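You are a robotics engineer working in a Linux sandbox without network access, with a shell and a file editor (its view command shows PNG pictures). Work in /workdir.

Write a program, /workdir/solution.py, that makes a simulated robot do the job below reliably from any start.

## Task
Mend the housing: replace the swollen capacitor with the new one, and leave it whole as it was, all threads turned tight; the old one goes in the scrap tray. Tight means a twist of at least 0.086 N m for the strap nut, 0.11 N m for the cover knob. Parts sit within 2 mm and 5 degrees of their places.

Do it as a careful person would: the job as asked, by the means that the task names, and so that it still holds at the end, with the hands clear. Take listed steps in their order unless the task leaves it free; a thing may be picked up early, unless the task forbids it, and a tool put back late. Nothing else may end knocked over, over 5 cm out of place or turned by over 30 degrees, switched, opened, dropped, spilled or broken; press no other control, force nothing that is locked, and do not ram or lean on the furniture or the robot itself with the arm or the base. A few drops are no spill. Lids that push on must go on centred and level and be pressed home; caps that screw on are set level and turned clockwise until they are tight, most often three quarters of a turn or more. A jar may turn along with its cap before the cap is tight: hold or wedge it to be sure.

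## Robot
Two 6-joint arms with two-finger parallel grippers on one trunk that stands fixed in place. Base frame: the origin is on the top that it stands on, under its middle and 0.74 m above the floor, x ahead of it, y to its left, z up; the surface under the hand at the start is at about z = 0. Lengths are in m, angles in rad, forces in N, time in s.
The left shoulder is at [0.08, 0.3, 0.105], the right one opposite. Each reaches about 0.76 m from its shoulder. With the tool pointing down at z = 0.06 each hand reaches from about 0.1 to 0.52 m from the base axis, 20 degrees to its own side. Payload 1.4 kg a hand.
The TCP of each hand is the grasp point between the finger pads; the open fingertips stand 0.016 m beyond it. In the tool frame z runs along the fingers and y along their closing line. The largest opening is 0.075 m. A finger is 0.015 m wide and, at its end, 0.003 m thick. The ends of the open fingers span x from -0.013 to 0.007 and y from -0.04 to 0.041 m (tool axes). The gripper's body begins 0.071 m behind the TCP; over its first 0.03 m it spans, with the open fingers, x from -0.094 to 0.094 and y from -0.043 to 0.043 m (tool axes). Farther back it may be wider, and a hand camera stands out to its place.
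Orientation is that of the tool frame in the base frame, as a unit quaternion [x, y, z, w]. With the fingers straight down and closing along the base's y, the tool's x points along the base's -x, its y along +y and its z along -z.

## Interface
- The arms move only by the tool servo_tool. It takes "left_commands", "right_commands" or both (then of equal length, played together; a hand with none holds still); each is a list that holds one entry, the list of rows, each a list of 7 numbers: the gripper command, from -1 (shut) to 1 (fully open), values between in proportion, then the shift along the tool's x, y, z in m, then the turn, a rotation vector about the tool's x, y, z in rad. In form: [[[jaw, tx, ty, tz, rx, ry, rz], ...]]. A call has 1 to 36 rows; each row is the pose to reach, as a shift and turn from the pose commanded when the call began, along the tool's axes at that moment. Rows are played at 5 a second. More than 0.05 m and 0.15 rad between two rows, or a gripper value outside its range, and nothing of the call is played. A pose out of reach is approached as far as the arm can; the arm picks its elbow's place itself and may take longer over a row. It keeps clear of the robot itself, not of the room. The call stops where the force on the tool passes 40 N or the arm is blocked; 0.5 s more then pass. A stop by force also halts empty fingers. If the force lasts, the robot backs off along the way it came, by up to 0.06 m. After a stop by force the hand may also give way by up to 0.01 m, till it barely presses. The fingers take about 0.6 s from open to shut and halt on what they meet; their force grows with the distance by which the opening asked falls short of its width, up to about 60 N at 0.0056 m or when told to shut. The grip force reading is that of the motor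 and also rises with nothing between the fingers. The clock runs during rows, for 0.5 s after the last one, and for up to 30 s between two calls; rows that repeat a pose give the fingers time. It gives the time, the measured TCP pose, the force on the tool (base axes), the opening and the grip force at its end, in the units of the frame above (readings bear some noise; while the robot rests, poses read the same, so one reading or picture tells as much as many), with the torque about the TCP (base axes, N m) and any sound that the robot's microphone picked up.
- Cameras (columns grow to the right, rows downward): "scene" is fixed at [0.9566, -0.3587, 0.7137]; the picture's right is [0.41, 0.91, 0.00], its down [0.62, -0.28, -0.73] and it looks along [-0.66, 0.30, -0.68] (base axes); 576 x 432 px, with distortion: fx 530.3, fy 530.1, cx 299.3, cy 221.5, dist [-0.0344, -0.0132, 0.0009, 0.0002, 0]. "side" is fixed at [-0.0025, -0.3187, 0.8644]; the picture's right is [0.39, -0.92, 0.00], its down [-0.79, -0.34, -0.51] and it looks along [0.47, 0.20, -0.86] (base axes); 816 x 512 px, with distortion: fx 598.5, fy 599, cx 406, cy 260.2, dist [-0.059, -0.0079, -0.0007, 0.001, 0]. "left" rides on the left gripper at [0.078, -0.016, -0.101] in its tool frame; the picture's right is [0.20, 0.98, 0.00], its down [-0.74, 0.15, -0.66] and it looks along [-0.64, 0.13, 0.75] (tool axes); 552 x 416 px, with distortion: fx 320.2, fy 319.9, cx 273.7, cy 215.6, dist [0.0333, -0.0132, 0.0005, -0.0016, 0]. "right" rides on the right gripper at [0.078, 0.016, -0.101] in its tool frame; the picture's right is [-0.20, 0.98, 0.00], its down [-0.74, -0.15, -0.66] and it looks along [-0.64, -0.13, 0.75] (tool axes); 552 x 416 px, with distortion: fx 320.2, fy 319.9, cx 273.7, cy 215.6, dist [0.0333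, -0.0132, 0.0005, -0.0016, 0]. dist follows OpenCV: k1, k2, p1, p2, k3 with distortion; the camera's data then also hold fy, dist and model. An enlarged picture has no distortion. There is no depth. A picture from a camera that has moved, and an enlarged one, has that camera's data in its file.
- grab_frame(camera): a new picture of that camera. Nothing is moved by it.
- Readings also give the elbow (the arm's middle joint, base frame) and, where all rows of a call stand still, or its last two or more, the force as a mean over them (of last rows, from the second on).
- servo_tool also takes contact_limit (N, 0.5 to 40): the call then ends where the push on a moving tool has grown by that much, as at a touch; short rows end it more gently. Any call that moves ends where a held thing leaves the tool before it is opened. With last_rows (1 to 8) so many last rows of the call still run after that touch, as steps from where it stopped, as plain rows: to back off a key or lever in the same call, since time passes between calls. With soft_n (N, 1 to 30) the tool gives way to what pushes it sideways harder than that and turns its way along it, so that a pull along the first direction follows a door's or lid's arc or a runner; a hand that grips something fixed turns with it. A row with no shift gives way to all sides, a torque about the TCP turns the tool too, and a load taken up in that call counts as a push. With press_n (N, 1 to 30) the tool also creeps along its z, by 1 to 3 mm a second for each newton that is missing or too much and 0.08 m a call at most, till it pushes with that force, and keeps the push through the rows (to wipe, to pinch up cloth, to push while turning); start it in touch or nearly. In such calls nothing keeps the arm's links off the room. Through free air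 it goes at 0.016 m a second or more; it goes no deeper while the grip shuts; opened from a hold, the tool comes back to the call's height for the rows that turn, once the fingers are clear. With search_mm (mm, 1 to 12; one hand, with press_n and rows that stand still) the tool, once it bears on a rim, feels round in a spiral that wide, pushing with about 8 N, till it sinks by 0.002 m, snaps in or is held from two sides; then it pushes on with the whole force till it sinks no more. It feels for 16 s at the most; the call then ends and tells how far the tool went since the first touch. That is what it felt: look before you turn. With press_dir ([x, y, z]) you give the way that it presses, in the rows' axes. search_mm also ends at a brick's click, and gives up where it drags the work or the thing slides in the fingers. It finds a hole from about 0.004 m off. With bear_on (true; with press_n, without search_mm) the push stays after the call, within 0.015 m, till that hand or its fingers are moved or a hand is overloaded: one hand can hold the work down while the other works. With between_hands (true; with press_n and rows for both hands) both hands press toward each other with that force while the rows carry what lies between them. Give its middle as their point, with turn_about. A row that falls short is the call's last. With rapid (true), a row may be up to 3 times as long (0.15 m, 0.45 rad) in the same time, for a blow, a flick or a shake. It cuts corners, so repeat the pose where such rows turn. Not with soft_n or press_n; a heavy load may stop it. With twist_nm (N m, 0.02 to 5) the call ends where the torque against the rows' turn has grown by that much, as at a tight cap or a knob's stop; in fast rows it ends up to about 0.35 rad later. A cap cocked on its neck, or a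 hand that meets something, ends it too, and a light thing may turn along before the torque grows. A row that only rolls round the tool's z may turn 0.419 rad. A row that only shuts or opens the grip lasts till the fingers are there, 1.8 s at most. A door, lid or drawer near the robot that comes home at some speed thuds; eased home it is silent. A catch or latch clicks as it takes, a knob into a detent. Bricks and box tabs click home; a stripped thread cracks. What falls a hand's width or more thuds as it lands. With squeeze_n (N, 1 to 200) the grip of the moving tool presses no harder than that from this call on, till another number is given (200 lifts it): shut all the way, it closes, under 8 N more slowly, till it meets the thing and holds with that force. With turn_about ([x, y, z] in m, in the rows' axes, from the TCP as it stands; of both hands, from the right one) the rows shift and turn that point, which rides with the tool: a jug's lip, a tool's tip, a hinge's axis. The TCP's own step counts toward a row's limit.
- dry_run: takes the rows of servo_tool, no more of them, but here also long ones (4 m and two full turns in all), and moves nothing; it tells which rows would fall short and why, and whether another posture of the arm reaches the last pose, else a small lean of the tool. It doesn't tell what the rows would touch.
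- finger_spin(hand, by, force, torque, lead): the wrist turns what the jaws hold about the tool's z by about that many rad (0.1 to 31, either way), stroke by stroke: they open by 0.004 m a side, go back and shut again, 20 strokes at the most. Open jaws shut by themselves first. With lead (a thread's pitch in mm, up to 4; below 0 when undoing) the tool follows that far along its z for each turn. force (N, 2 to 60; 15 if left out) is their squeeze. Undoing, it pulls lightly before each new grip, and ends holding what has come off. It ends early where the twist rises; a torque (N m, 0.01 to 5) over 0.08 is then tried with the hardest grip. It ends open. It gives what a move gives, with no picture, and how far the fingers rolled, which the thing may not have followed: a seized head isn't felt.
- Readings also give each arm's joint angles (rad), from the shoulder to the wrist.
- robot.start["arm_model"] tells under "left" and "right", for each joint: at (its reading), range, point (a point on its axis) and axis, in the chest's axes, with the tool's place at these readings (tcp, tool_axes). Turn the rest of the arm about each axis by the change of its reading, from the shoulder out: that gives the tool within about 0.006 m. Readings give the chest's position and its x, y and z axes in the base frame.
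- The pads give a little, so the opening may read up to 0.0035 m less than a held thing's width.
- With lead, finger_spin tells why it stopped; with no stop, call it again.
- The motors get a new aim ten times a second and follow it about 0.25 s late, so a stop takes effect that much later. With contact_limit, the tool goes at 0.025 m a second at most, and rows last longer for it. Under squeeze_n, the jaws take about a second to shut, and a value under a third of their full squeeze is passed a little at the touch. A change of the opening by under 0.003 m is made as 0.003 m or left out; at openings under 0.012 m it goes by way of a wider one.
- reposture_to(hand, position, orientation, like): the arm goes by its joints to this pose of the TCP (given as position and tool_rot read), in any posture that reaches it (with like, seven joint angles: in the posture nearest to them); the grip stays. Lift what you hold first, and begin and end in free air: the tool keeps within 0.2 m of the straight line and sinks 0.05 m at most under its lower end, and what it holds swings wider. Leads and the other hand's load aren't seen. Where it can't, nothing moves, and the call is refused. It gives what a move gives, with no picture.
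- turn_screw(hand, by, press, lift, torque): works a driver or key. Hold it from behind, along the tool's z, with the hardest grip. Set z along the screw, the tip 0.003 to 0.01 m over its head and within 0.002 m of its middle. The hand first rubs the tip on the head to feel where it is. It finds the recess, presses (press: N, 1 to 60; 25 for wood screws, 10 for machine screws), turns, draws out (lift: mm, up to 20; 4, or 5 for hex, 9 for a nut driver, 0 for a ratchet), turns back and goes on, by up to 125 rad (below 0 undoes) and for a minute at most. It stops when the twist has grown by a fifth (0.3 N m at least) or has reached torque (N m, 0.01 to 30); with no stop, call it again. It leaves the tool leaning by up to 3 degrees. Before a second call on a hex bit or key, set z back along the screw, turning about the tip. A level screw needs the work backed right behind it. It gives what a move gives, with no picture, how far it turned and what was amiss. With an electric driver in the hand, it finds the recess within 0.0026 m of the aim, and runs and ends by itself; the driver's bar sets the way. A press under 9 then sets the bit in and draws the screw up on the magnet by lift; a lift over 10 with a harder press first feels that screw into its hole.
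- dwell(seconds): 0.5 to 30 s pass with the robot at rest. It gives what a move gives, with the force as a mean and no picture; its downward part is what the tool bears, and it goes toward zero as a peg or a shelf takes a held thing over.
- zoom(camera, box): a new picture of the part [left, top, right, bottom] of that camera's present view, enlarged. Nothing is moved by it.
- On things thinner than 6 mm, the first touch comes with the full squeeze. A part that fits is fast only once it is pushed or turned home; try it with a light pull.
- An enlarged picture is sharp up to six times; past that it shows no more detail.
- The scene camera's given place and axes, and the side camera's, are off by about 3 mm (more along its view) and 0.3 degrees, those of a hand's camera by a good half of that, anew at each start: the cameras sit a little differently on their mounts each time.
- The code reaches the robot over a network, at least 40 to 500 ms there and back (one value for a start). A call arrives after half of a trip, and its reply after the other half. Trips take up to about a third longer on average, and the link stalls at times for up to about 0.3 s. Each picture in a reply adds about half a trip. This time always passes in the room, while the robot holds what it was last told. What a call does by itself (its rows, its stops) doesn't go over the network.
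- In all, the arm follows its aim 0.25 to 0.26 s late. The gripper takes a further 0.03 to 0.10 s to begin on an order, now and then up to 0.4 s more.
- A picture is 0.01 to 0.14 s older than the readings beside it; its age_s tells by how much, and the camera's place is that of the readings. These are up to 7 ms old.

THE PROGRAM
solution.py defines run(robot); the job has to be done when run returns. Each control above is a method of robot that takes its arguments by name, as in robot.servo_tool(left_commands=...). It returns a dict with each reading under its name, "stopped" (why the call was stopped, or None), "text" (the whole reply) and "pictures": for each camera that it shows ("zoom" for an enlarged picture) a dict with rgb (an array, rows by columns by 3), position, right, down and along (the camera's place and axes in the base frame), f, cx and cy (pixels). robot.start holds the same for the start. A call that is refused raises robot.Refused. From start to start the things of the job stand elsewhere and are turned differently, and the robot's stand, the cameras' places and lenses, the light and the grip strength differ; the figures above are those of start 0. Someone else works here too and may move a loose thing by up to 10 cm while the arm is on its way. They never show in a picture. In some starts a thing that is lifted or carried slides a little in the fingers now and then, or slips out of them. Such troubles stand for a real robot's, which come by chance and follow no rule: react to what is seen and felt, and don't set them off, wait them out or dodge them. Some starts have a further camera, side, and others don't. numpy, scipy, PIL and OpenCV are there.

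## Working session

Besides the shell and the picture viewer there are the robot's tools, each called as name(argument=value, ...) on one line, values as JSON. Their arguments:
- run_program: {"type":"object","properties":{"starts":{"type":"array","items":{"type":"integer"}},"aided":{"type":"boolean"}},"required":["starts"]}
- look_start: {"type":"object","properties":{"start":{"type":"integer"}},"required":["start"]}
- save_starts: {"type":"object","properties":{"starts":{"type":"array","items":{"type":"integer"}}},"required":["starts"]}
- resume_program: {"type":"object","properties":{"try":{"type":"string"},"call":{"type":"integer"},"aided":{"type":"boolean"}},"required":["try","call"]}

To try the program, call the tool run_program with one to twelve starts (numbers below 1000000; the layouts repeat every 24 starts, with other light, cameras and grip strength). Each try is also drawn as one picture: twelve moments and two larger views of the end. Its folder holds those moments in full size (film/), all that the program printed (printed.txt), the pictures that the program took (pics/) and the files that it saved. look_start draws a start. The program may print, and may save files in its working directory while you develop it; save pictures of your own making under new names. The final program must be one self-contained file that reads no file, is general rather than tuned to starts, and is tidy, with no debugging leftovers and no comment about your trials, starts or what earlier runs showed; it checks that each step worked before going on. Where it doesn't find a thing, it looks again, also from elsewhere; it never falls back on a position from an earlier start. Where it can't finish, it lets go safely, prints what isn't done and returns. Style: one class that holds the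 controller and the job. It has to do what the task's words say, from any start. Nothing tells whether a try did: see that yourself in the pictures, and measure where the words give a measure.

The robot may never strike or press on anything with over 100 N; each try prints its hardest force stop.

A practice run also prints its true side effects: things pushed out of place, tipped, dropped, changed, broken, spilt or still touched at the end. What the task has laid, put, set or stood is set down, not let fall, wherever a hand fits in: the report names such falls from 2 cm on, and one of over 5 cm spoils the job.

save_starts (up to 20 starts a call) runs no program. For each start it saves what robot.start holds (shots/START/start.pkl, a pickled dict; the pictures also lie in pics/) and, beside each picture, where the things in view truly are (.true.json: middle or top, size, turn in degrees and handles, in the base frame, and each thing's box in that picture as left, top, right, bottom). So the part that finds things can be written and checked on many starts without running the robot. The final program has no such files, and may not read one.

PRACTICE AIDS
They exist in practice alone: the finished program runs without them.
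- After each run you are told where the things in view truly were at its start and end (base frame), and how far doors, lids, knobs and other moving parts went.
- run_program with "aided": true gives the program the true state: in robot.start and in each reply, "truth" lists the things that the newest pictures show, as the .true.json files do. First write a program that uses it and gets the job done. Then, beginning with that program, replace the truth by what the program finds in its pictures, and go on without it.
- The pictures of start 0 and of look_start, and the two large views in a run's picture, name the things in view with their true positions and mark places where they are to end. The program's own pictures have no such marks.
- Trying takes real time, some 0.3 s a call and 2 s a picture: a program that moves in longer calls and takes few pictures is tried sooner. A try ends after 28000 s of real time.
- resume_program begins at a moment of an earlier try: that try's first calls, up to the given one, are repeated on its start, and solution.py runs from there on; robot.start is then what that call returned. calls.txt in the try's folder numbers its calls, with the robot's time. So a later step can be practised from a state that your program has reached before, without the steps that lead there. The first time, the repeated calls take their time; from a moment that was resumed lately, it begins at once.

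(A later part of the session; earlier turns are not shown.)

```bash
cd /workdir && cp -r src tmp/src_ctx17 && wc -l src/*.py && cat mk.sh && cat tmp/b.sh && cat tmp/mo2.py
```

```text
   165 src/a_geom.py
   336 src/b_vision.py
   111 src/c_world.py
   353 src/d_parts.py
   309 src/e_control.py
   257 src/f_plan.py
   317 src/g_find.py
   658 src/h_skills.py
  2506 total
#!/bin/bash
# mk.sh dev files... -> solution.py
cd /workdir; cat src/[a-z]_*.py "$@" > solution.py; python3 -m py_compile solution.py && echo ok
cd /workdir; for d in runs/$1_start*; do echo "-- ${d#runs/} $(tail -1 $d/trace.txt) mis>60: $(grep -o "mis [0-9]*" $d/trace.txt | awk '$2>60{printf $2" "}') press: $(grep -c 'hang_on' $d/trace.txt)/$(grep -c 'plug_in' $d/trace.txt)/$(grep -c 'rests$' $d/trace.txt)/$(grep -c ' close$' $d/trace.txt) grasps $(grep -c ' grasp ' $d/trace.txt)"; grep -E '!!|DROP' $d/trace.txt | cut -c1-150; done
exec(open('/workdir/dev/off.py').read())
import os
for a in sys.argv[2:]: exec(open(a).read())
from multiprocessing import Pool
O=[o for o in pickle.load(open('/workdir/tmp/mo.pkl','rb')) if o['miss']<0.025 and o['kind'] in sys.argv[1].split(',')]
seen={}; 
for o in O: seen.setdefault((o['run'][4:],o['name'],tuple(o['truth']['centre']),tuple(np.round(o['view']['pose'][:3,3],2))),o)
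O=list(seen.values())
def one(k):
    o=O[k]; v=unpack(SimpleNamespace(**o['view'])); kind=KINDS[o['kind']]; rng=np.random.default_rng(k)
    g=o['truth']['foot_top_z'][0]; g=0.011 if 0.008<g<0.025 else 0.0 if g<0.008 else g
    m=back_project(v,v.size/2,g+kind.middle[2])+np.r_[rng.uniform(-.005,.005,2),0]
    t=time.process_time(); f=find_posture(v,kind,pose(m-kind.middle)); t=time.process_time()-t
    return k,f.place,f.support,f.count,t
if __name__=="__main__":
    ONLY=[int(x) for x in os.environ.get("ONLY","").split()] or range(len(O))
    R=Pool(2).map(one,ONLY); ims=[]; bad=0
    for k,P,sup,n,t in R:
        o=O[k]; tilt=np.arccos(np.clip(P[2,2],-1,1))/DEG; tt=o['truth']['tilt']; wrong=min(abs(tilt-tt),abs(180-tilt-tt) if o['kind'] in('NUT','KNOB') else 999)>14
        bad+=wrong
        if wrong or sup<0.8 or "ONLY" in os.environ:
            print(k,o['run'],o['kind'],'v',o['view']['n'],'sup %.2f n%d tilt %.0f/%.0f'%(sup,n,tilt,tt),'WRONG' if wrong else '')
            if len(ims)<20: v=unpack(SimpleNamespace(**o['view'])); ims.append(label(cv2.resize(draw(v,KINDS[o['kind']].outline,P,1),(400,300),interpolation=cv2.INTER_AREA),'%d %.2f %.0f/%.0f'%(k,sup,tilt,tt)))
    print(len(R),'wrong',bad,'cpu %.1f'%np.mean([r[4] for r in R]))
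    if ims: mont(ims,4)
```

```bash
cd /workdir && ./mk.sh && time python3 tmp/mo2.py CAPACITOR 2>&1 | tail -25
```

```text
ok
36 042_start6 CAPACITOR v 21 sup 0.76 n116 tilt 91/90 
63 049_start102 CAPACITOR v 22 sup 0.74 n114 tilt 89/180 WRONG
64 049_start102 CAPACITOR v 25 sup 0.82 n102 tilt 63/180 WRONG
68 049_start102 CAPACITOR v 38 sup 0.86 n102 tilt 68/180 WRONG
77 049_start54 CAPACITOR v 16 sup 0.86 n112 tilt 87/104 WRONG
121 055_start45 CAPACITOR v 7 sup 0.79 n102 tilt 74/90 WRONG
208 061_start171 CAPACITOR v 25 sup 0.55 n131 tilt 96/90 
209 061_start171 CAPACITOR v 35 sup 0.89 n63 tilt 10/90 WRONG
212 061_start171 CAPACITOR v 99 sup 0.65 n117 tilt 166/90 WRONG
243 065_start194 CAPACITOR v 53 sup 0.75 n102 tilt 5/57 WRONG
251 066_start194 CAPACITOR v 50 sup 0.85 n102 tilt 28/52 WRONG
299 wrong 9 cpu 1.8
real	4m48.992s
user	9m16.237s
sys	0m0.465s
```

```bash
cd /workdir && cat src/g_find.py
```

```text
    # -------------------------------------------------------------- looking

    def look(self, point=None, radius=None):
        """A view from the hand, enlarged to this radius round a point if one is given, with the fingers masked."""
        side, lens = self.arm.side, self.arm.lens
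        if point is None:
            picture = self.robot.grab_frame(camera=side)["pictures"][side]
        else:
            lens.pose = self.tool() @ self.camera_mount()
            half = max(radius * lens.focal[0] / np.linalg.norm(point - lens.pose[:3, 3]), lens.size[1] / 12)
            half = np.minimum(half * lens.size / lens.size[1], lens.size / 2)
            middle = np.clip(project(lens, point), half, lens.size - half)
            picture = self.robot.zoom(camera=side, box=[int(round(value)) for value in np.r_[middle - half, middle + half]])["pictures"]["zoom"]
        view = make_view(picture)
        view.q, view.sense, view.gap = self.joints(), self.arm.sense, self.gap()
        view.read = view.pose @ inverse(self.arm.mount)
        self.place_view(view)
        for solid in finger_solids(view.gap):
            paint(view, view.blind, carry(view.tool, solid), 0.011 * view.focal[0])
        return view

    def place_view(self, view):
        view.tool = self.true_pose(view.q, view.read, view.sense)
        view.pose = view.tool @ self.camera_mount()

    def room_views(self):
        """A new view from each fixed camera, with the robot and the leaflet masked."""
        robot = MAST + [(place, 0.7 * size) for arm in self.arms.values() for place, size in self.links(arm)]
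        cameras = [camera for camera in ("scene", "side") if camera in self.robot.start["pictures"]]
        return [masked(make_view(self.robot.grab_frame(camera=camera)["pictures"][camera]), robot) for camera in cameras]

    def without_decoys(self, view, thing):
        """The view with the leaflet masked, and what else may be taken for this thing: things of its colour, or all that has dark sides."""
        colour, housing = thing.kind.colour, self.things.get("housing")
        others = [other for other in self.things.values() if other is not thing and other.sure and other.holder != "hand"
                  and (other.kind.colour in (None, colour) or colour == "soot" and other.kind not in (HOUSING, TRAY, BOARD))
                  and not (other.holder == "housing" and self.closed() and other.name != "knob")]
        solids = [solid for other in others for solid in self.solids(other)[:1 if other.kind is LEAFLET else None]]
        if colour in ("brass", "soot") and not self.closed():
            solids += [(self.housing() @ SWITCH[0], SWITCH[1])] if colour == "brass" else self.solids(housing)[1:] + MAST
        return masked(view, [(place, size + 0.004) for place, size in solids])

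    def closed(self):
        return "cover" not in self.things or self.things["cover"].holder == "housing"

    def find_camera(self):
        """Find from the outline of the open fingers where the camera sits on the hand."""
        view = self.look(self.tool()[:3, 3], 0.045)
        view.pose, view.blind = self.arm.mount, np.zeros_like(view.blind)
        shape = finger_outline(view.gap)
        place, _ = slide_shape(view, shape, np.eye(4), 5 * MM)
        fit = fit_shape([view], shape, place, np.r_[[3 * MM] * 3, [1e-5] * 3], np.array([2, 1, 0.6, 0.5]) * MM, np.eye(4))
        if fit.support > 0.7:
            self.arm.lens_shift = -fit.place[:3, 3]
        return fit.support > 0.7

    def map_table(self, views):
        """Map the table's top: the convex outline, up to its edges, of the even wood that these views show joined to the things on it."""
        side = int(len(self.cells) ** 0.5)
        marks = np.array([self.middle(thing) * (1, 1, 0) for thing in self.things.values()] + [CENTRE])
        nearest = np.linalg.norm(self.cells[:, None] - marks, axis=2).min(1)
        top = self.bare | (nearest < 0.04)
        for view in views:
            grey = cv2.GaussianBlur(view.image.mean(-1), (0, 0), 1)
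            even = np.hypot(*np.gradient(grey)) < 0.028
            wood = spot_values(view, cv2.medianBlur(tint(view, "wood"), 5) * even, self.cells, np.zeros((1, 2))) > 0.7
            wood = cv2.morphologyEx(wood.reshape(side, side).astype(np.uint8), cv2.MORPH_OPEN, np.ones((7, 7), np.uint8))
            regions = cv2.connectedComponents(wood, connectivity=4)[1].ravel()
            top |= np.isin(regions, regions[(nearest < 0.1) & (regions > 0)])
        self.beyond |= ~within_edges(views, self.cells, marks)
        hull = cv2.convexHull(cv2.findNonZero((top & ~self.beyond).reshape(side, side).astype(np.uint8)))
        self.bare = cv2.fillConvexPoly(np.zeros((side, side), np.uint8), hull, 1).ravel() > 0

    def survey(self, views):
        """Look in these views for the things that have not been found yet; gives the names of those still missing."""
        things = self.things
        for name, kind in (("housing", HOUSING), ("leaflet", LEAFLET), ("tray", TRAY), ("new capacitor", CAPACITOR), ("board", BOARD)):
            if name in things:
                continue
            thing = new_thing(name, kind, sure=kind not in (CAPACITOR, BOARD))
            seen = [self.without_decoys(view, thing) for view in views]
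            if kind is LEAFLET and "housing" in things:
                thing.local = find_leaflet(views, self.middle(things["housing"]))
            elif kind is CAPACITOR:
                thing.local = next((pose(point) for point, score in find_patches(seen, kind) if score > 0.4), None)
            elif kind is BOARD and "new capacitor" in things:
                thing.local = find_flat(seen, kind, self.middle(things["new capacitor"]), 0.16)
            elif kind in (HOUSING, TRAY):
                thing.local = find_flat(seen, kind)
            if thing.local is not None:
                things[name] = thing
        return [name for name in ("housing", "leaflet", "tray", "new capacitor") if name not in things]

    def sight_housing(self, reach=4 * MM, view=None):
        """Look at the housing and correct the arm by it; tells whether it is within reach of where it should be."""
        place, closed = self.housing(), self.closed()
        view = view or self.look(place[:3, 3] + 0.045 * EZ, 0.08 + reach)
        view = masked(view, [(at, size + 0.002) for at, size in self.solids(self.held)] if self.held else [])
        shape = closed_outline if closed else open_outline([name for name, thing in self.things.items() if thing.holder == "housing"])
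        spread, reaches = np.r_[[0.01] * 3, 0.04, 0.04, 0.1], np.array([4 if closed else 3, 2, 1, 0.8]) * MM
        fit = seek(view, shape, place, reach, spread, reaches)
        if not closed and (not self.yaw_known or fit.support < 0.7 and reach > 0.02):
            fit = recognise(view, shape, [place @ upright(CENTRE, yaw) for yaw in np.arange(0, 2 * np.pi, 5 * DEG)], reach, spread, reaches)
        if fit.support < 0.7 or fit.count < 60:
            return False
        if not (closed or self.yaw_known):
            self.move_housing(upright(place[:3, 3], heading(fit.place[:3, 0])))
            cover = self.things["cover"]
            cover.seat = inverse(self.housing()) @ place @ cover.seat
            self.yaw_known = True
        elif len(self.sightings) > 4 and self.has_moved(view, fit):
            self.move_housing(fit.place)
        self.note(view, fit.place, fit.information)
        return True

    def has_moved(self, view, fit):
        """Whether a sighting puts the housing farther from its place than the arm's errors can explain."""
        change, fix = difference(fit.place, self.housing()), self.arm.fix.copy()
        self.note(view, fit.place, fit.information)
        self.arm.fix = fix
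        self.place_view(view)
        return self.sightings.pop().misfit > 80 or np.linalg.norm(change[:2]) > 5 * MM or abs(change[5]) > 4 * DEG

    def scan_housing(self, views):
        """Take the housing to stand where its rim shows best in these views."""
        place, shape = self.housing(), closed_outline if self.closed() else rim_outline
        fits = [scan(self.without_decoys(view, self.things["housing"]), shape, place, 0.12) for view in views]
        fit = max(fits, key=lambda entry: entry.support * (entry.count > 60))
        if fit.support > 0.6 and fit.count > 60:
            self.move_housing(upright(fit.place[:3, 3], heading(place[:3, 0])))

    def check_housing(self):
        """Make sure of the housing's place, and find it again if it has been moved."""
        if self.sight_housing() or self.sight_housing(0.025):
            return
        housing = self.things["housing"]
        housing.sure = False
        raise Mishap("the housing is not where it was")

    def sight(self, thing, reach=0.012):
        """Look at a thing on the table and take up its place; tells whether it is still there, or hidden."""
        place, kind = self.place(thing), thing.kind
        view = self.look(self.middle(thing), kind.size.max() * 0.6 + 0.008 + reach / 2)
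        rise = min(0.06 * kind.size.max(), 0.003)
        spread = np.r_[0.008, 0.008, rise, 1e-3, 1e-3, 0.1] if self.standing(thing) else np.r_[0.006, 0.006, 0.004, 0.04, 0.04, 0.06]
        fit = track(view, self.showing(thing), place, reach, spread)
        if fit.count <= 25:
            return True
        if fit.support < (0.7 if kind is COVER else 0.85):
            other = find_posture(view, kind, place)
            fit = other if other.support > fit.support + 0.1 and self.plausible(view, kind, other, 0.6) else fit
        if not self.confirms(view, kind, fit):
            return False
        self.adopt(thing, fit.place)
        return True

    def adopt(self, thing, place):
        """Take it that a thing lies on the table as it was seen."""
        if thing.kind.pitch and thing.sure and place[:3, 2] @ thing.local[:3, 2] < -0.5:
            place = overturned(thing.kind, place)
        place = aligned(thing.kind, place, thing.local)
        thing.fallen |= place[2, 2] < 0.7
        thing.local = upright(place[:3, 3], heading(place[:3, 0])) if place[2, 2] > (0.997 if thing.kind is COVER else 0.985) else place

    def check_face(self, thing):
        """Look from above at a nut or the knob that has fallen, to see which way up it stands."""
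        if self.look_down(thing, thing.local[:3, 3]) and self.sight(thing) and self.standing(thing):
            if shows_underside(self.look(self.middle(thing), thing.kind.size.max() + 0.003), thing.kind, thing.local):
                thing.local = overturned(thing.kind, thing.local)

    def check_seat(self, thing):
        """See whether a part that has slipped over its seat has dropped back onto it."""
        home, kind = self.home(thing), thing.kind
        if np.linalg.norm((thing.local - home)[:2, 3]) < 0.01:
            thing.local = shifted(home, kind.rest * EZ)
            if self.look_down(thing, home[:3, 3]) and self.sight(thing) and self.standing(thing):
                if np.linalg.norm((thing.local - home)[:3, 3] * (1, 1, 0.3)) < 0.005:
                    thing.holder, thing.local, thing.raised, thing.sure = "housing", thing.seat, kind.rest, True
                    raise Mishap(f"the {thing.name} has dropped back onto its seat")

    def showing(self, thing):
        """The shape of a thing on the table, less what its neighbours hide."""
        middle, kind = self.middle(thing)[None], thing.kind
        near = [solid for solid in self.obstacles(thing) if kind.size.min() * 0.6 < distances(middle, solid)[0] < 0.1]
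        return screened(kind.outline, self.place(thing), near)

    def plausible(self, view, kind, fit, share=0.0):
        """Whether a fit has enough edges, with this share of its outline in view, and the thing's colour within them."""
        whole = len(kind.outline(carry(inverse(fit.place), view.pose[:3, 3])))
        least = 0.72 if kind is STRAP and fit.place[2, 2] < -0.9 else 0.65
        return fit.support > least and fit.count > share * whole and bottom(kind, fit.place) > -SUNKEN and shows_colour(view, kind, fit.place)

    def confirms(self, view, kind, fit):
        """Whether a fit shows a thing where it was expected; a clear outline does so even where shade or gloss hides the colour."""
        return fit.support > 0.88 or self.plausible(view, kind, fit)

    def sight_held(self):
        """See how the thing lies in the fingers, keeping to how it was taken unless another way fits far better; tells whether that is clear."""
        thing, kind = self.held, self.held.kind
        view = self.look(self.middle(thing), kind.size.max() * 0.6 + 0.012)
        view.pose, pads = self.camera_mount(), np.array([0, 0, 0.01])
        firm = np.r_[2 * MM, 0.6 * MM, MM, 0.002, 0.002 if kind is COVER else 0.03, 0.005]
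        loose = np.r_[4 * MM, 1.5 * MM, 4 * MM, 0.08, 0.12, 0.08]
        fit = track(view, kind.outline, thing.local, 0.005, firm if thing.square else loose)
        best, square, least = fit.support, thing.square, 0.5 if kind is COVER else 0.6
        skews = [CENTRE] + [0.25 * sign * axis for axis in (EX, EZ) for sign in (1, -1)]
        for skew, turn in product(skews, (0, 0.15, -0.15, 0.35, -0.35, 0.6, -0.6)) if best < (least + 0.1 if square else 0.85) else ():
            place = pose(pads, rot(EY * turn) @ rot(skew)) @ pose(-pads) @ thing.local
            start = slide_shape(view, kind.outline, place, 0.012)[0]
            other = fit_shape([view], kind.outline, start, loose, np.array([3, 2, 1, 0.6]) * MM, place)
            change = difference(other.place @ inverse(thing.local) @ pose(pads), pose(pads))
            merit = other.support - 0.1 * thing.square - 0.2 * np.linalg.norm(change[3:]) - 8 * np.linalg.norm(change[:3])
            if merit > best and other.count > 20:
                fit, best, square = other, merit, False
        if fit.support > least:
            thing.local = fit.place
            thing.square = square or np.linalg.norm(difference(squared(kind, fit.place), fit.place)[3:]) < 3 * DEG
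        return fit.support > least

    def sight_seated(self, thing):
        """How a part lies over its seat: its height and its tilt. One that is not there is taken to have fallen."""
        self.check_housing()
        kind, place = thing.kind, shifted(self.home(thing), thing.raised * EZ)
        view = self.look(carry(place, kind.middle), kind.size.max() * 0.6 + 0.012)
        fit = track(view, self.showing(thing), place, 0.006, np.r_[0.3 * MM, 0.3 * MM, 4 * MM, 0.02, 0.02, 0.02])
        if fit.count > 25 and not self.confirms(view, kind, fit):
            self.lose(thing)
            raise Mishap(f"the {thing.name} is not in its place")
        return fit.place[2, 3] - self.home(thing)[2, 3], np.arccos(min(fit.place[2, 2], 1))

    def sight_flat(self, thing, view, reach, point=None):
        """Take up the place of the tray or the board from a view of the hand, and correct the arm by it."""
        place, fits = self.place(thing) if point is None else upright(point), []
        for span in (reach, 0.014):
            turns = [place @ upright(CENTRE, yaw) for yaw in np.arange(0, np.pi, 9 * DEG)]
            fits.append(recognise(view, thing.kind.outline, turns, span, np.r_[0.01, 0.01, 0.005, 0.02, 0.02, 0.1], np.array([6, 4, 2, 1.5]) * MM))
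            place = flattened(fits[-1].place)
        fit = max(fits, key=lambda entry: entry.support)
        if fit.support < 0.6 or fit.count < 60:
            return False
        thing.local, thing.sure = flattened(self.note(view, fit.place, fit.information, flat=True)), True
        return True

    def patches(self, thing, view, point, reach):
        """Places near a point at which the view shows the thing's colour."""
        return [foot for foot, _ in find_patches([self.without_decoys(view, thing)], thing.kind, point, reach, self.obstacles(thing))]

    def spot(self, thing, point):
        """Look for a part round this point, wherever its colour shows; gives its fit, or None, at each place in turn."""
        kind, wide, board = thing.kind, self.look(), self.things.get("board")
        if board and np.linalg.norm(self.middle(board) - point) < 0.13:
            self.sight_flat(board, wide, 0.025)
        feet = self.patches(thing, wide, point, 0.14)[:4 if kind is SWOLLEN else 3]
        if kind is COVER or kind is STRAP and thing.fallen:
            feet.append(point if kind is COVER else find_overturned(masked(wide, self.obstacles(thing)), kind, point))
        for foot in feet:
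            if np.linalg.norm((foot - point)[:2]) > 0.035 and self.look_down(thing, foot):
                point = foot
                foot = next(iter(self.patches(thing, self.look(), foot, 0.025)), foot)
            yield self.make_out(thing, pose(foot))
        yield None

    def make_out(self, thing, place):
        """Look closely at how a part lies about this place; gives its best fit, or None."""
        kind, fits = thing.kind, []
        while len(fits) < 2 and not (fits and fits[0].support > 0.9):
            view = self.look(carry(place, kind.middle), kind.size.max() * 0.6 + 0.02)
            view = self.without_decoys(view, thing) if kind is STRAP else view
            fit = find_posture(view, kind, place)
            if not self.plausible(view, kind, fit, 0.5 if kind is COVER else 0.6):
                break
            fits.append(fit)
            place = fit.place
        return max(fits, key=lambda entry: entry.support, default=None)

    def look_down(self, thing, point):
        """Bring the hand's camera over a point of the table, high enough for this thing; tells whether the arm got there."""
        distance = 0.19 if thing.kind is COVER else 0.13 if thing.kind is TRAY else 0.1
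        return self.approach(self.vantages(point + 0.01 * EZ, distance)) is not None

    def clues(self, thing):
        """Places at which to look for a thing, the likeliest first."""
        last = self.middle(thing) * (1, 1, 0)
        yield grounded(last[None], self.obstacles(thing))[0]
        for region in ((last, 0.2), ((0.15, 0), 0.7)):
            views = [self.without_decoys(view, thing) for view in self.room_views()]
            yield from (point for point, _ in find_patches(views, thing.kind, *region, self.obstacles(thing))[:2])
        yield from (last + 0.1 * level(turn) for turn in np.arange(6) * np.pi / 3)

    def locate(self, thing):
        """Find a part with the hand's camera, wherever it has got to; the longer the search, the poorer a fit will do."""
        if not self.held:
            self.set_jaw(WIDE)
        if thing.fallen:
            self.check_seat(thing)
        merit, place = -np.inf, None
        for count, fit in enumerate(fit for point in self.clues(thing) if self.look_down(thing, point) for fit in self.spot(thing, point)):
            if fit:
                middle = carry(fit.place, thing.kind.middle)
                doubts = sum(np.linalg.norm(middle - point) < 0.02 for point in thing.shunned)
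                doubts += 3 * (thing.kind is not COVER and clearance(middle[None], self.obstacles(thing)) < -0.002)
                merit, place = max((merit, place), (fit.support - 0.1 * doubts, fit.place), key=lambda entry: entry[0])
            if merit > 0.85 - 0.03 * count:
                break
        if place is None:
            raise Unfinished(f"the {thing.name} cannot be found")
        self.adopt(thing, place)
        thing.sure = True

    def locate_tray(self, tray):
        for point in self.clues(tray):
            if self.look_down(tray, point):
                view = self.look()
                if any(self.sight_flat(tray, view, 0.04, foot) for foot in self.patches(tray, view, point, 0.14)[:3]):
                    return
        raise Unfinished("the tray cannot be found")
```

```bash
cd /workdir && echo "RESUME=('070_start238',411); LAST=12; MAXCALL=900" > tmp/cfg.py; ./mk.sh dev/mix.py tmp/cfg.py; sed -n 305,315p runs/070_start238/calls.txt | cut -c1-150; grep -n "DROP\|!!" runs/070_start238/trace.txt | head -20; ls runs/070_start238 | head -30
```

```text
ok
305 570.3 s servo_tool
306 571.5 s servo_tool
307 572.9 s servo_tool
308 573.7 s servo_tool
309 577.0 s servo_tool
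310 578.0 s servo_tool
311 580.1 s servo_tool
312 581.3 s servo_tool
313 582.5 s servo_tool
314 584.0 s servo_tool
315 584.1 s grab_frame
19:34 57  DROP approach new capacitor [320.9  92.8  84.4]
20:36 60 !! Mishap the new capacitor slipped out of the fingers @ prepare>stand_up>set_down>approach>play>set_jaw>play>play>command>command
169:309 577  DROP approach strap [354.2 119.1  99.1]
170:311 580 !! Mishap the strap slipped out of the fingers @ take_off>park>set_down>approach>play>set_jaw>play>play>command>command
181:353 669 !! Mishap the strap lies otherwise than it seemed @ take_off>stand_up>pick
183:358 692 !! Mishap the strap lies otherwise than it seemed @ take_off>stand_up>pick
184:360 697 !! Mishap the strap lies where the hand cannot take it @ take_off>stand_up>first_grip
188:373 719 !! Mishap the strap lies where the hand cannot take it @ take_off>stand_up>first_grip
194:391 781 !! Mishap the strap lies where the hand cannot take it @ take_off>stand_up>first_grip
201:412 848 !! Mishap the strap lies where the hand cannot take it @ take_off>stand_up>first_grip
205:422 897 !! Mishap the strap lies where the hand cannot take it @ take_off>stand_up>first_grip
211:439 982 !! Mishap the strap lies otherwise than it seemed @ take_off>stand_up>pick
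212:441 986 !! Mishap the strap lies where the hand cannot take it @ take_off>stand_up>first_grip
219:470 1080 !! Mishap the strap lies otherwise than it seemed @ take_off>stand_up>pick
221:475 1088 !! Mishap the strap lies otherwise than it seemed @ take_off>stand_up>pick
0.ck
1.ck
136.ck
2.ck
3.ck
4.ck
411.ck
453.ck
458.ck
460.ck
473.ck
491.ck
5.ck
512.ck
522.ck
539.ck
541.ck
570.ck
575.ck
6.ck
7.ck
8.ck
9.ck
calls.txt
film
film.png
log.pkl
pics
printed.txt
solution.py
```

resume_program(try="070_start238", call=311, aided=true)

```text
start 238: the program ran to its end; ended at 1012 s after 300 calls; force stops 0; side effects: none; picture: runs/071_start238/film.png
truly, at the start (base frame, m): brown switch housing middle [0.381, 0.227, 0.049], turned 176.0 degrees; housing cover middle [0.381, 0.227, 0.052], turned 176.0 degrees; new capacitor middle [0.149, 0.129, 0.021], turned 12.0 degrees; cover knob middle [0.381, 0.227, 0.097], turned 176.0 degrees; scrap top [0.619, 0.069, 0.004], turned 153.0 degrees; switch housing leaflet middle [0.466, -0.153, 0.133], turned -177.0 degrees; scrap tray middle [0.619, 0.069, 0.015], turned 153.0 degrees; spares board middle [0.162, 0.084, 0.01], turned -170.0 degrees; upper motor cover middle [0.625, -0.07, -0.181], turned 180.0 degrees
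truly, at the end (base frame, m): brown switch housing middle [0.381, 0.227, 0.049], turned 176.0 degrees; capacitor strap middle [0.309, 0.04, 0.007], turned -60.0 degrees; housing cover middle [0.232, 0.229, 0.036], turned -165.0 degrees; new capacitor middle [0.383, 0.258, 0.037], turned 176.0 degrees; strap nut middle [0.4, 0.114, 0.006], turned -163.0 degrees; strap nut middle [0.267, 0.096, 0.006], turned -157.0 degrees; cover knob middle [0.296, 0.15, 0.009], turned -166.0 degrees; swollen capacitor middle [0.591, 0.082, 0.014], turned -112.0 degrees; scrap top [0.619, 0.069, 0.004], turned 153.0 degrees; switch housing leaflet middle [0.466, -0.153, 0.133], turned -177.0 degrees; spares board middle [0.162, 0.084, 0.01], turned -170.0 degrees; scrap tray middle [0.619, 0.069, 0.015], turned 153.0 degrees; upper motor cover middle [0.625, -0.07, -0.181], turned 180.0 degrees
Trying again: a move was cut short: stopped in row 1 (left hand): the held thing left the tool; the commanded pose is now the measured one.
Trying again: the fingers missed the strap.
Trying again: the strap lies otherwise than it seemed.
Trying again: the strap lies otherwise than it seemed.
Trying again: the new capacitor lies otherwise than it seemed.
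Trying again: the new capacitor slipped out of the fingers.
The capacitor is replaced and the housing is closed and tight.
```

```bash
cd /workdir && cut -c1-170 runs/071_start238/trace.txt | head -90
```

```text
311 580 == STEP 9 take the strap off real 0
312 581   check_seat  strap d[0. 0. 0.] r[0. 0. 0.]
317 587   make_out -> 0.99 strap d[55.2 24.5 16.5] r[176.5  34.9   0.1] sup 0.99 n122 v48 err[4. 3. 3.] tilt 180/180
317 587   locate  strap d[55.2 24.5 16.5] r[176.5  34.9   0.1] err[4. 3. 3.] tilt 180/180
320 595   sight  strap d[ 0.5 -0.4  0.9] r[ 0.8  0.3 -0.1] sup 0.91 n122 v49 err[4. 3. 4.] tilt 179/180
322 596   sight  strap d[ 0.3 -0.5 -1.4] r[ 0.4 -0.4 -0.3] sup 0.93 n122 v50 err[5. 3. 2.] tilt 179/180
328 602  grasp strap lean 10 r 383 elbow 1.63 tip [-0.3  0.  -0.9] [  0.1 100.    2.1]
329 603    call stopped in row 1 (left hand): the held thing left the tool; the comman F [ 1.7 -0.8  0.5]
329 603 !! Mishap a move was cut short: stopped in row 1 (left hand): the held thing left the tool; the comm @ take_off>stand_up>pick>grasp>grasp>set_jaw>play>play>comman
333 607   sight  strap d[-1.1  1.6  1.1] r[0.6 0.8 0. ] sup 0.95 n122 v51 err[3. 3. 3.] tilt 178/180
335 608   sight  strap d[ 2.1 -0.1 -2.5] r[-0.9 -2.4 -0.3] sup 0.93 n122 v52 err[6. 3. 1.] tilt 178/180
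339 612  grasp strap lean 0 r 385 elbow 1.39 tip [ 0.1  0.3 -0.8] [ -0.2 100.    0.9]
340 614    gap 12.2/14.0
342 615   sight_held  strap d[ 1.1  0.5 -1.3] r[-0.   0.7  0.5] sup 0.86 n64 v53
344 624   sight_held  strap d[-0.2 -0.4  0.5] r[ 0.  -0.5 -0.4] sup 0.91 n65 v54
346 627   press 4 -> 0.0 off [-0.1  1.9] F [ 1.2 -2.5  1.2] <genexpr>
346 627  release strap table [497.3 188.9  14.7] tilt 142
350 630   sight False strap d[0. 0. 0.] r[0. 0. 0.] sup 0.93 n43 v55 err[4. 5. 3.] tilt 142/93
351 635   check_seat  strap d[0. 0. 0.] r[0. 0. 0.] err[4. 5. 3.] tilt 142/93
355 639   make_out -> 0.91 strap d[-10.4   0.4   3.5] r[ 49.6 -47.1   1.4] sup 0.91 n142 v57 err[-5.  7. 14.] tilt 74/93
355 639   locate  strap d[-10.4   0.4   3.5] r[ 49.6 -47.1   1.4] err[-5.  7. 14.] tilt 74/93
359 650   sight  strap d[-2.2  2.3  4.7] r[-3.8  3.2 -0. ] sup 0.85 n141 v58 err[-7.  9. 18.] tilt 79/93
361 654   sight  strap d[ 2.7 -1.4 -3.7] r[ 0.4 -0.8 -0. ] sup 0.87 n141 v59 err[-4.  8. 15.] tilt 78/93
368 661  grasp strap lean 8 r 442 elbow 1.09 tip [ 1.3 -1.4  6.3] [-0.5 -7.4 99.7]
369 663    MISS gap 0.0/13.5
371 665 !! Mishap the fingers missed the strap @ take_off>stand_up>pick>grasp>grasp>missed>missed
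375 670   check_seat  strap d[0. 0. 0.] r[0. 0. 0.] err[-4.  8. 15.] tilt 78/93
381 674   make_out -> 0.72 strap d[ 13.5  -2.6 -23.5] r[ 4.4 -2.9 -2.1] sup 0.72 n142 v62 err[10.  5. -8.] tilt 73/93
386 689   make_out None strap d[0. 0. 0.] r[0. 0. 0.] sup 0.97 n29 v64 err[-4.  8. 15.] tilt 78/93
391 695   make_out -> 0.95 strap d[  5.5  -1.6 -10.2] r[ 7.1 -5.1  0.3] sup 0.95 n142 v66 err[1. 6. 5.] tilt 69/93
391 695   locate  strap d[  5.5  -1.6 -10.2] r[ 7.1 -5.1  0.3] err[1. 6. 5.] tilt 69/93
394 706   sight  strap d[ 1.4 -2.7  4.4] r[-35.5  32.5  -0.5] sup 0.95 n147 v67 err[2. 3. 4.] tilt 117/93
394 706 !! Mishap the strap lies otherwise than it seemed @ take_off>stand_up>pick
399 715   sight  strap d[-0.2  1.9 -7.4] r[ 17.4 -17.7   0.7] sup 0.99 n140 v68 err[ 3.  6. -0.] tilt 92/93
399 715 !! Mishap the strap lies otherwise than it seemed @ take_off>stand_up>pick
405 724   sight  strap d[ 4.2 -1.8 -4.2] r[ 3.4 -5.7  0.3] sup 0.97 n140 v69 err[ 7.  4. -4.] tilt 86/93
407 726   sight  strap d[ 1.1 -0.8 -2.1] r[-0.8 -2.3 -0.2] sup 0.96 n140 v70 err[ 8.  3. -6.] tilt 85/93
414 732  grasp strap lean 10 r 455 elbow 1.19 tip [0.3 3.5 6.2] [  1.  -10.7  99.4]
415 734    gap 13.2/13.5
418 736   sight_held  strap d[-0.1 -1.  -0.9] r[-0.  -3.2 -0.3] sup 0.86 n63 v71
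420 747   sight_held  strap d[-0.  -0.1  0. ] r[-0.  -0.1 -0.1] sup 0.83 n63 v72
422 750   press 4 -> -0.6 off [-2.3  0.2] F [ 2.2 -1.   5. ] <genexpr>
422 750  release strap table [469.5  75.2   6.4] tilt 90
426 753   sight  strap d[-1.9 -0.7  2.1] r[-0.9  1.6  0.4] sup 0.83 n141 v73 err[6. 2. 3.] tilt 88/93
429 762   sight  strap d[-2.4  0.4 -1.8] r[-0.4 -4.7 -1.8] sup 0.91 n146 v74 err[3. 2. 0.] tilt 93/93
431 763   sight  strap d[-0.2  0.6 -0.4] r[ 0.3 -0.9  0.4] sup 0.94 n144 v75 err[ 3.  3. -0.] tilt 94/93
437 768  grasp strap lean 49 r 446 elbow 2.10 tip [ 2.3  8.7 10.4] [-100.    -0.2   -0.8]
438 770    gap 23.1/23.5
441 773   sight_held  strap d[2.6 0.3 1.8] r[-0.   1.7 -0.3] sup 0.95 n133 v76
443 780   sight_held  strap d[ 0.3 -0.3 -0.4] r[-0.   0.1  0. ] sup 0.84 n132 v77
445 783   press 4 -> 0.7 off [ 1.3 -0.1] F [-1.6 -0.6  2.6] <genexpr>
445 783  release strap table [310.7  39.7   1.2] tilt 0
449 786   sight  strap d[0.5 1.3 0.9] r[ 0.   0.  -0.2] sup 0.98 n147 v78 err[2. 1. 2.]
449 786 == STEP 10 put the old capacitor in the tray real 157
449 786   reach_into
452 791   sight_housing  housing d[ 0.2 -0.1  0. ] r[0. 0. 0.] sup 0.89 n441 v79 err[ 4.  4. -1.] mis 5
456 795   press 0 -> -0.2 off [0.  0.3] F [-3.2 -0.6  0.2] reach_into
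458 797  grasp old capacitor lean 6 r 329 elbow 1.82 tip [-0.2 -0.2 30.9] [-100.    0.   -0.]
459 798    gap 37.2/37.5
461 800    call None heard: pop F [ 0.1  0.4 -1.5]
466 810   sight_flat  tray d[-1.3  2.3  0. ] r[0.  0.  0.9] sup 0.76 n152 v80 err[ 6.  5. -0.]
466 810   locate_tray  tray d[-1.3  2.3  0. ] r[0.  0.  0.9] err[ 6.  5. -0.]
470 818   sight_held  old capacitor d[ 0.6 -0.   0. ] r[ 0.  -1.5 -0.2] sup 1.00 n71 v81
474 823   press 4 -> -0.0 off [ 1.3 -0.3] F [ 1.5 -0.9  1.8] <genexpr>
474 823  release old capacitor table [619.7  77.8   6.5] tilt 28
481 831 == STEP 11 fit the new capacitor real 183
485 837   sight  new capacitor d[-11.9 -16.5   8.2] r[ 77.8 -68.3  -3.2] sup 0.82 n109 v82 err[ 1. -3. -4.] tilt 104/90
485 837 !! Mishap the new capacitor lies otherwise than it seemed @ put_on>fetch>pick
489 848   sight  new capacitor d[4.4 3.9 1. ] r[-7.2 12.1 -3.9] sup 0.99 n88 v83 err[4. 1. 2.] tilt 90/90
491 849   sight  new capacitor d[-0.4  0.8 -1.6] r[0.4 1.5 0.1] sup 1.00 n116 v84 err[4. 2. 0.] tilt 89/90
498 855  grasp new capacitor lean 2 r 345 elbow 1.87 tip [-0.7  1.1 23.7] [99.9  3.8 -1.6]
499 857    gap 37.6/37.5
501 859   sight_held  new capacitor d[ 0.4  0.1 -0.5] r[-0.1  0.7  0.6] sup 1.00 n75 v85
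503 861   sight_held  new capacitor d[ 0.2 -0.1 -0.4] r[-0.  -0.5  0.2] sup 1.00 n75 v86
505 864   press 4 -> 1.0 off [-1.7  1.3] F [ 4.1 -1.8  6.7] <genexpr>
505 864  release new capacitor table [400.4  62.3  11.2] tilt 90
509 868   sight  new capacitor d[-0.7  1.2 -0.5] r[-0.6  1.   1.4] sup 1.00 n125 v87 err[3. 2. 1.] tilt 89/90
512 872   sight  new capacitor d[-0.7 -0.9 -1.2] r[-0.6 -0.2 -0. ] sup 1.00 n102 v88 err[ 3.  1. -0.] tilt 89/90
514 873   sight  new capacitor d[ 0.1 -0.3  0.1] r[ 0.1 -0.3 -0.1] sup 1.00 n95 v89 err[ 3.  1. -0.] tilt 89/90
521 879  grasp new capacitor lean 49 r 396 elbow 1.97 tip [ 1.  -0.8 22.5] [100.   -1.4   0. ]
522 881    gap 37.2/37.5
524 882   sight_held  new capacitor d[0.8 0.1 0.1] r[ 0.  -0.1 -0.3] sup 1.00 n51 v90
526 891 !! Mishap the new capacitor slipped out of the fingers @ put_on>fetch>stand_up>set_down>approach>play>play>command>command
528 894   check_seat  new capacitor d[0. 0. 0.] r[0. 0. 0.] err[-32.  58.   8.] tilt 0/90
535 902   make_out -> 0.97 new capacitor d[ 24.2 -42.4  11.5] r[ 99.4 -13.1  77.1] sup 0.97 n118 v93 err[4. 2. 1.] tilt 90/90
535 902   locate  new capacitor d[ 24.2 -42.4  11.5] r[ 12.6  95.4 -61.2] err[4. 2. 1.] tilt 90/90
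540 910   sight  new capacitor d[-0.5 -0.4 -0. ] r[-0.6  0.2  0.4] sup 0.97 n137 v94 err[4. 2. 2.] tilt 90/90
542 911   sight  new capacitor d[-0.2 -1.1  0. ] r[ 0.  -0.6 -0.1] sup 1.00 n136 v95 err[4. 1. 2.] tilt 89/90
548 917  grasp new capacitor lean 0 r 467 elbow 1.05 tip [ 0.  -0.  18.8] [  -0.1   -0.9 -100. ]
549 918    gap 35.9/37.0
```

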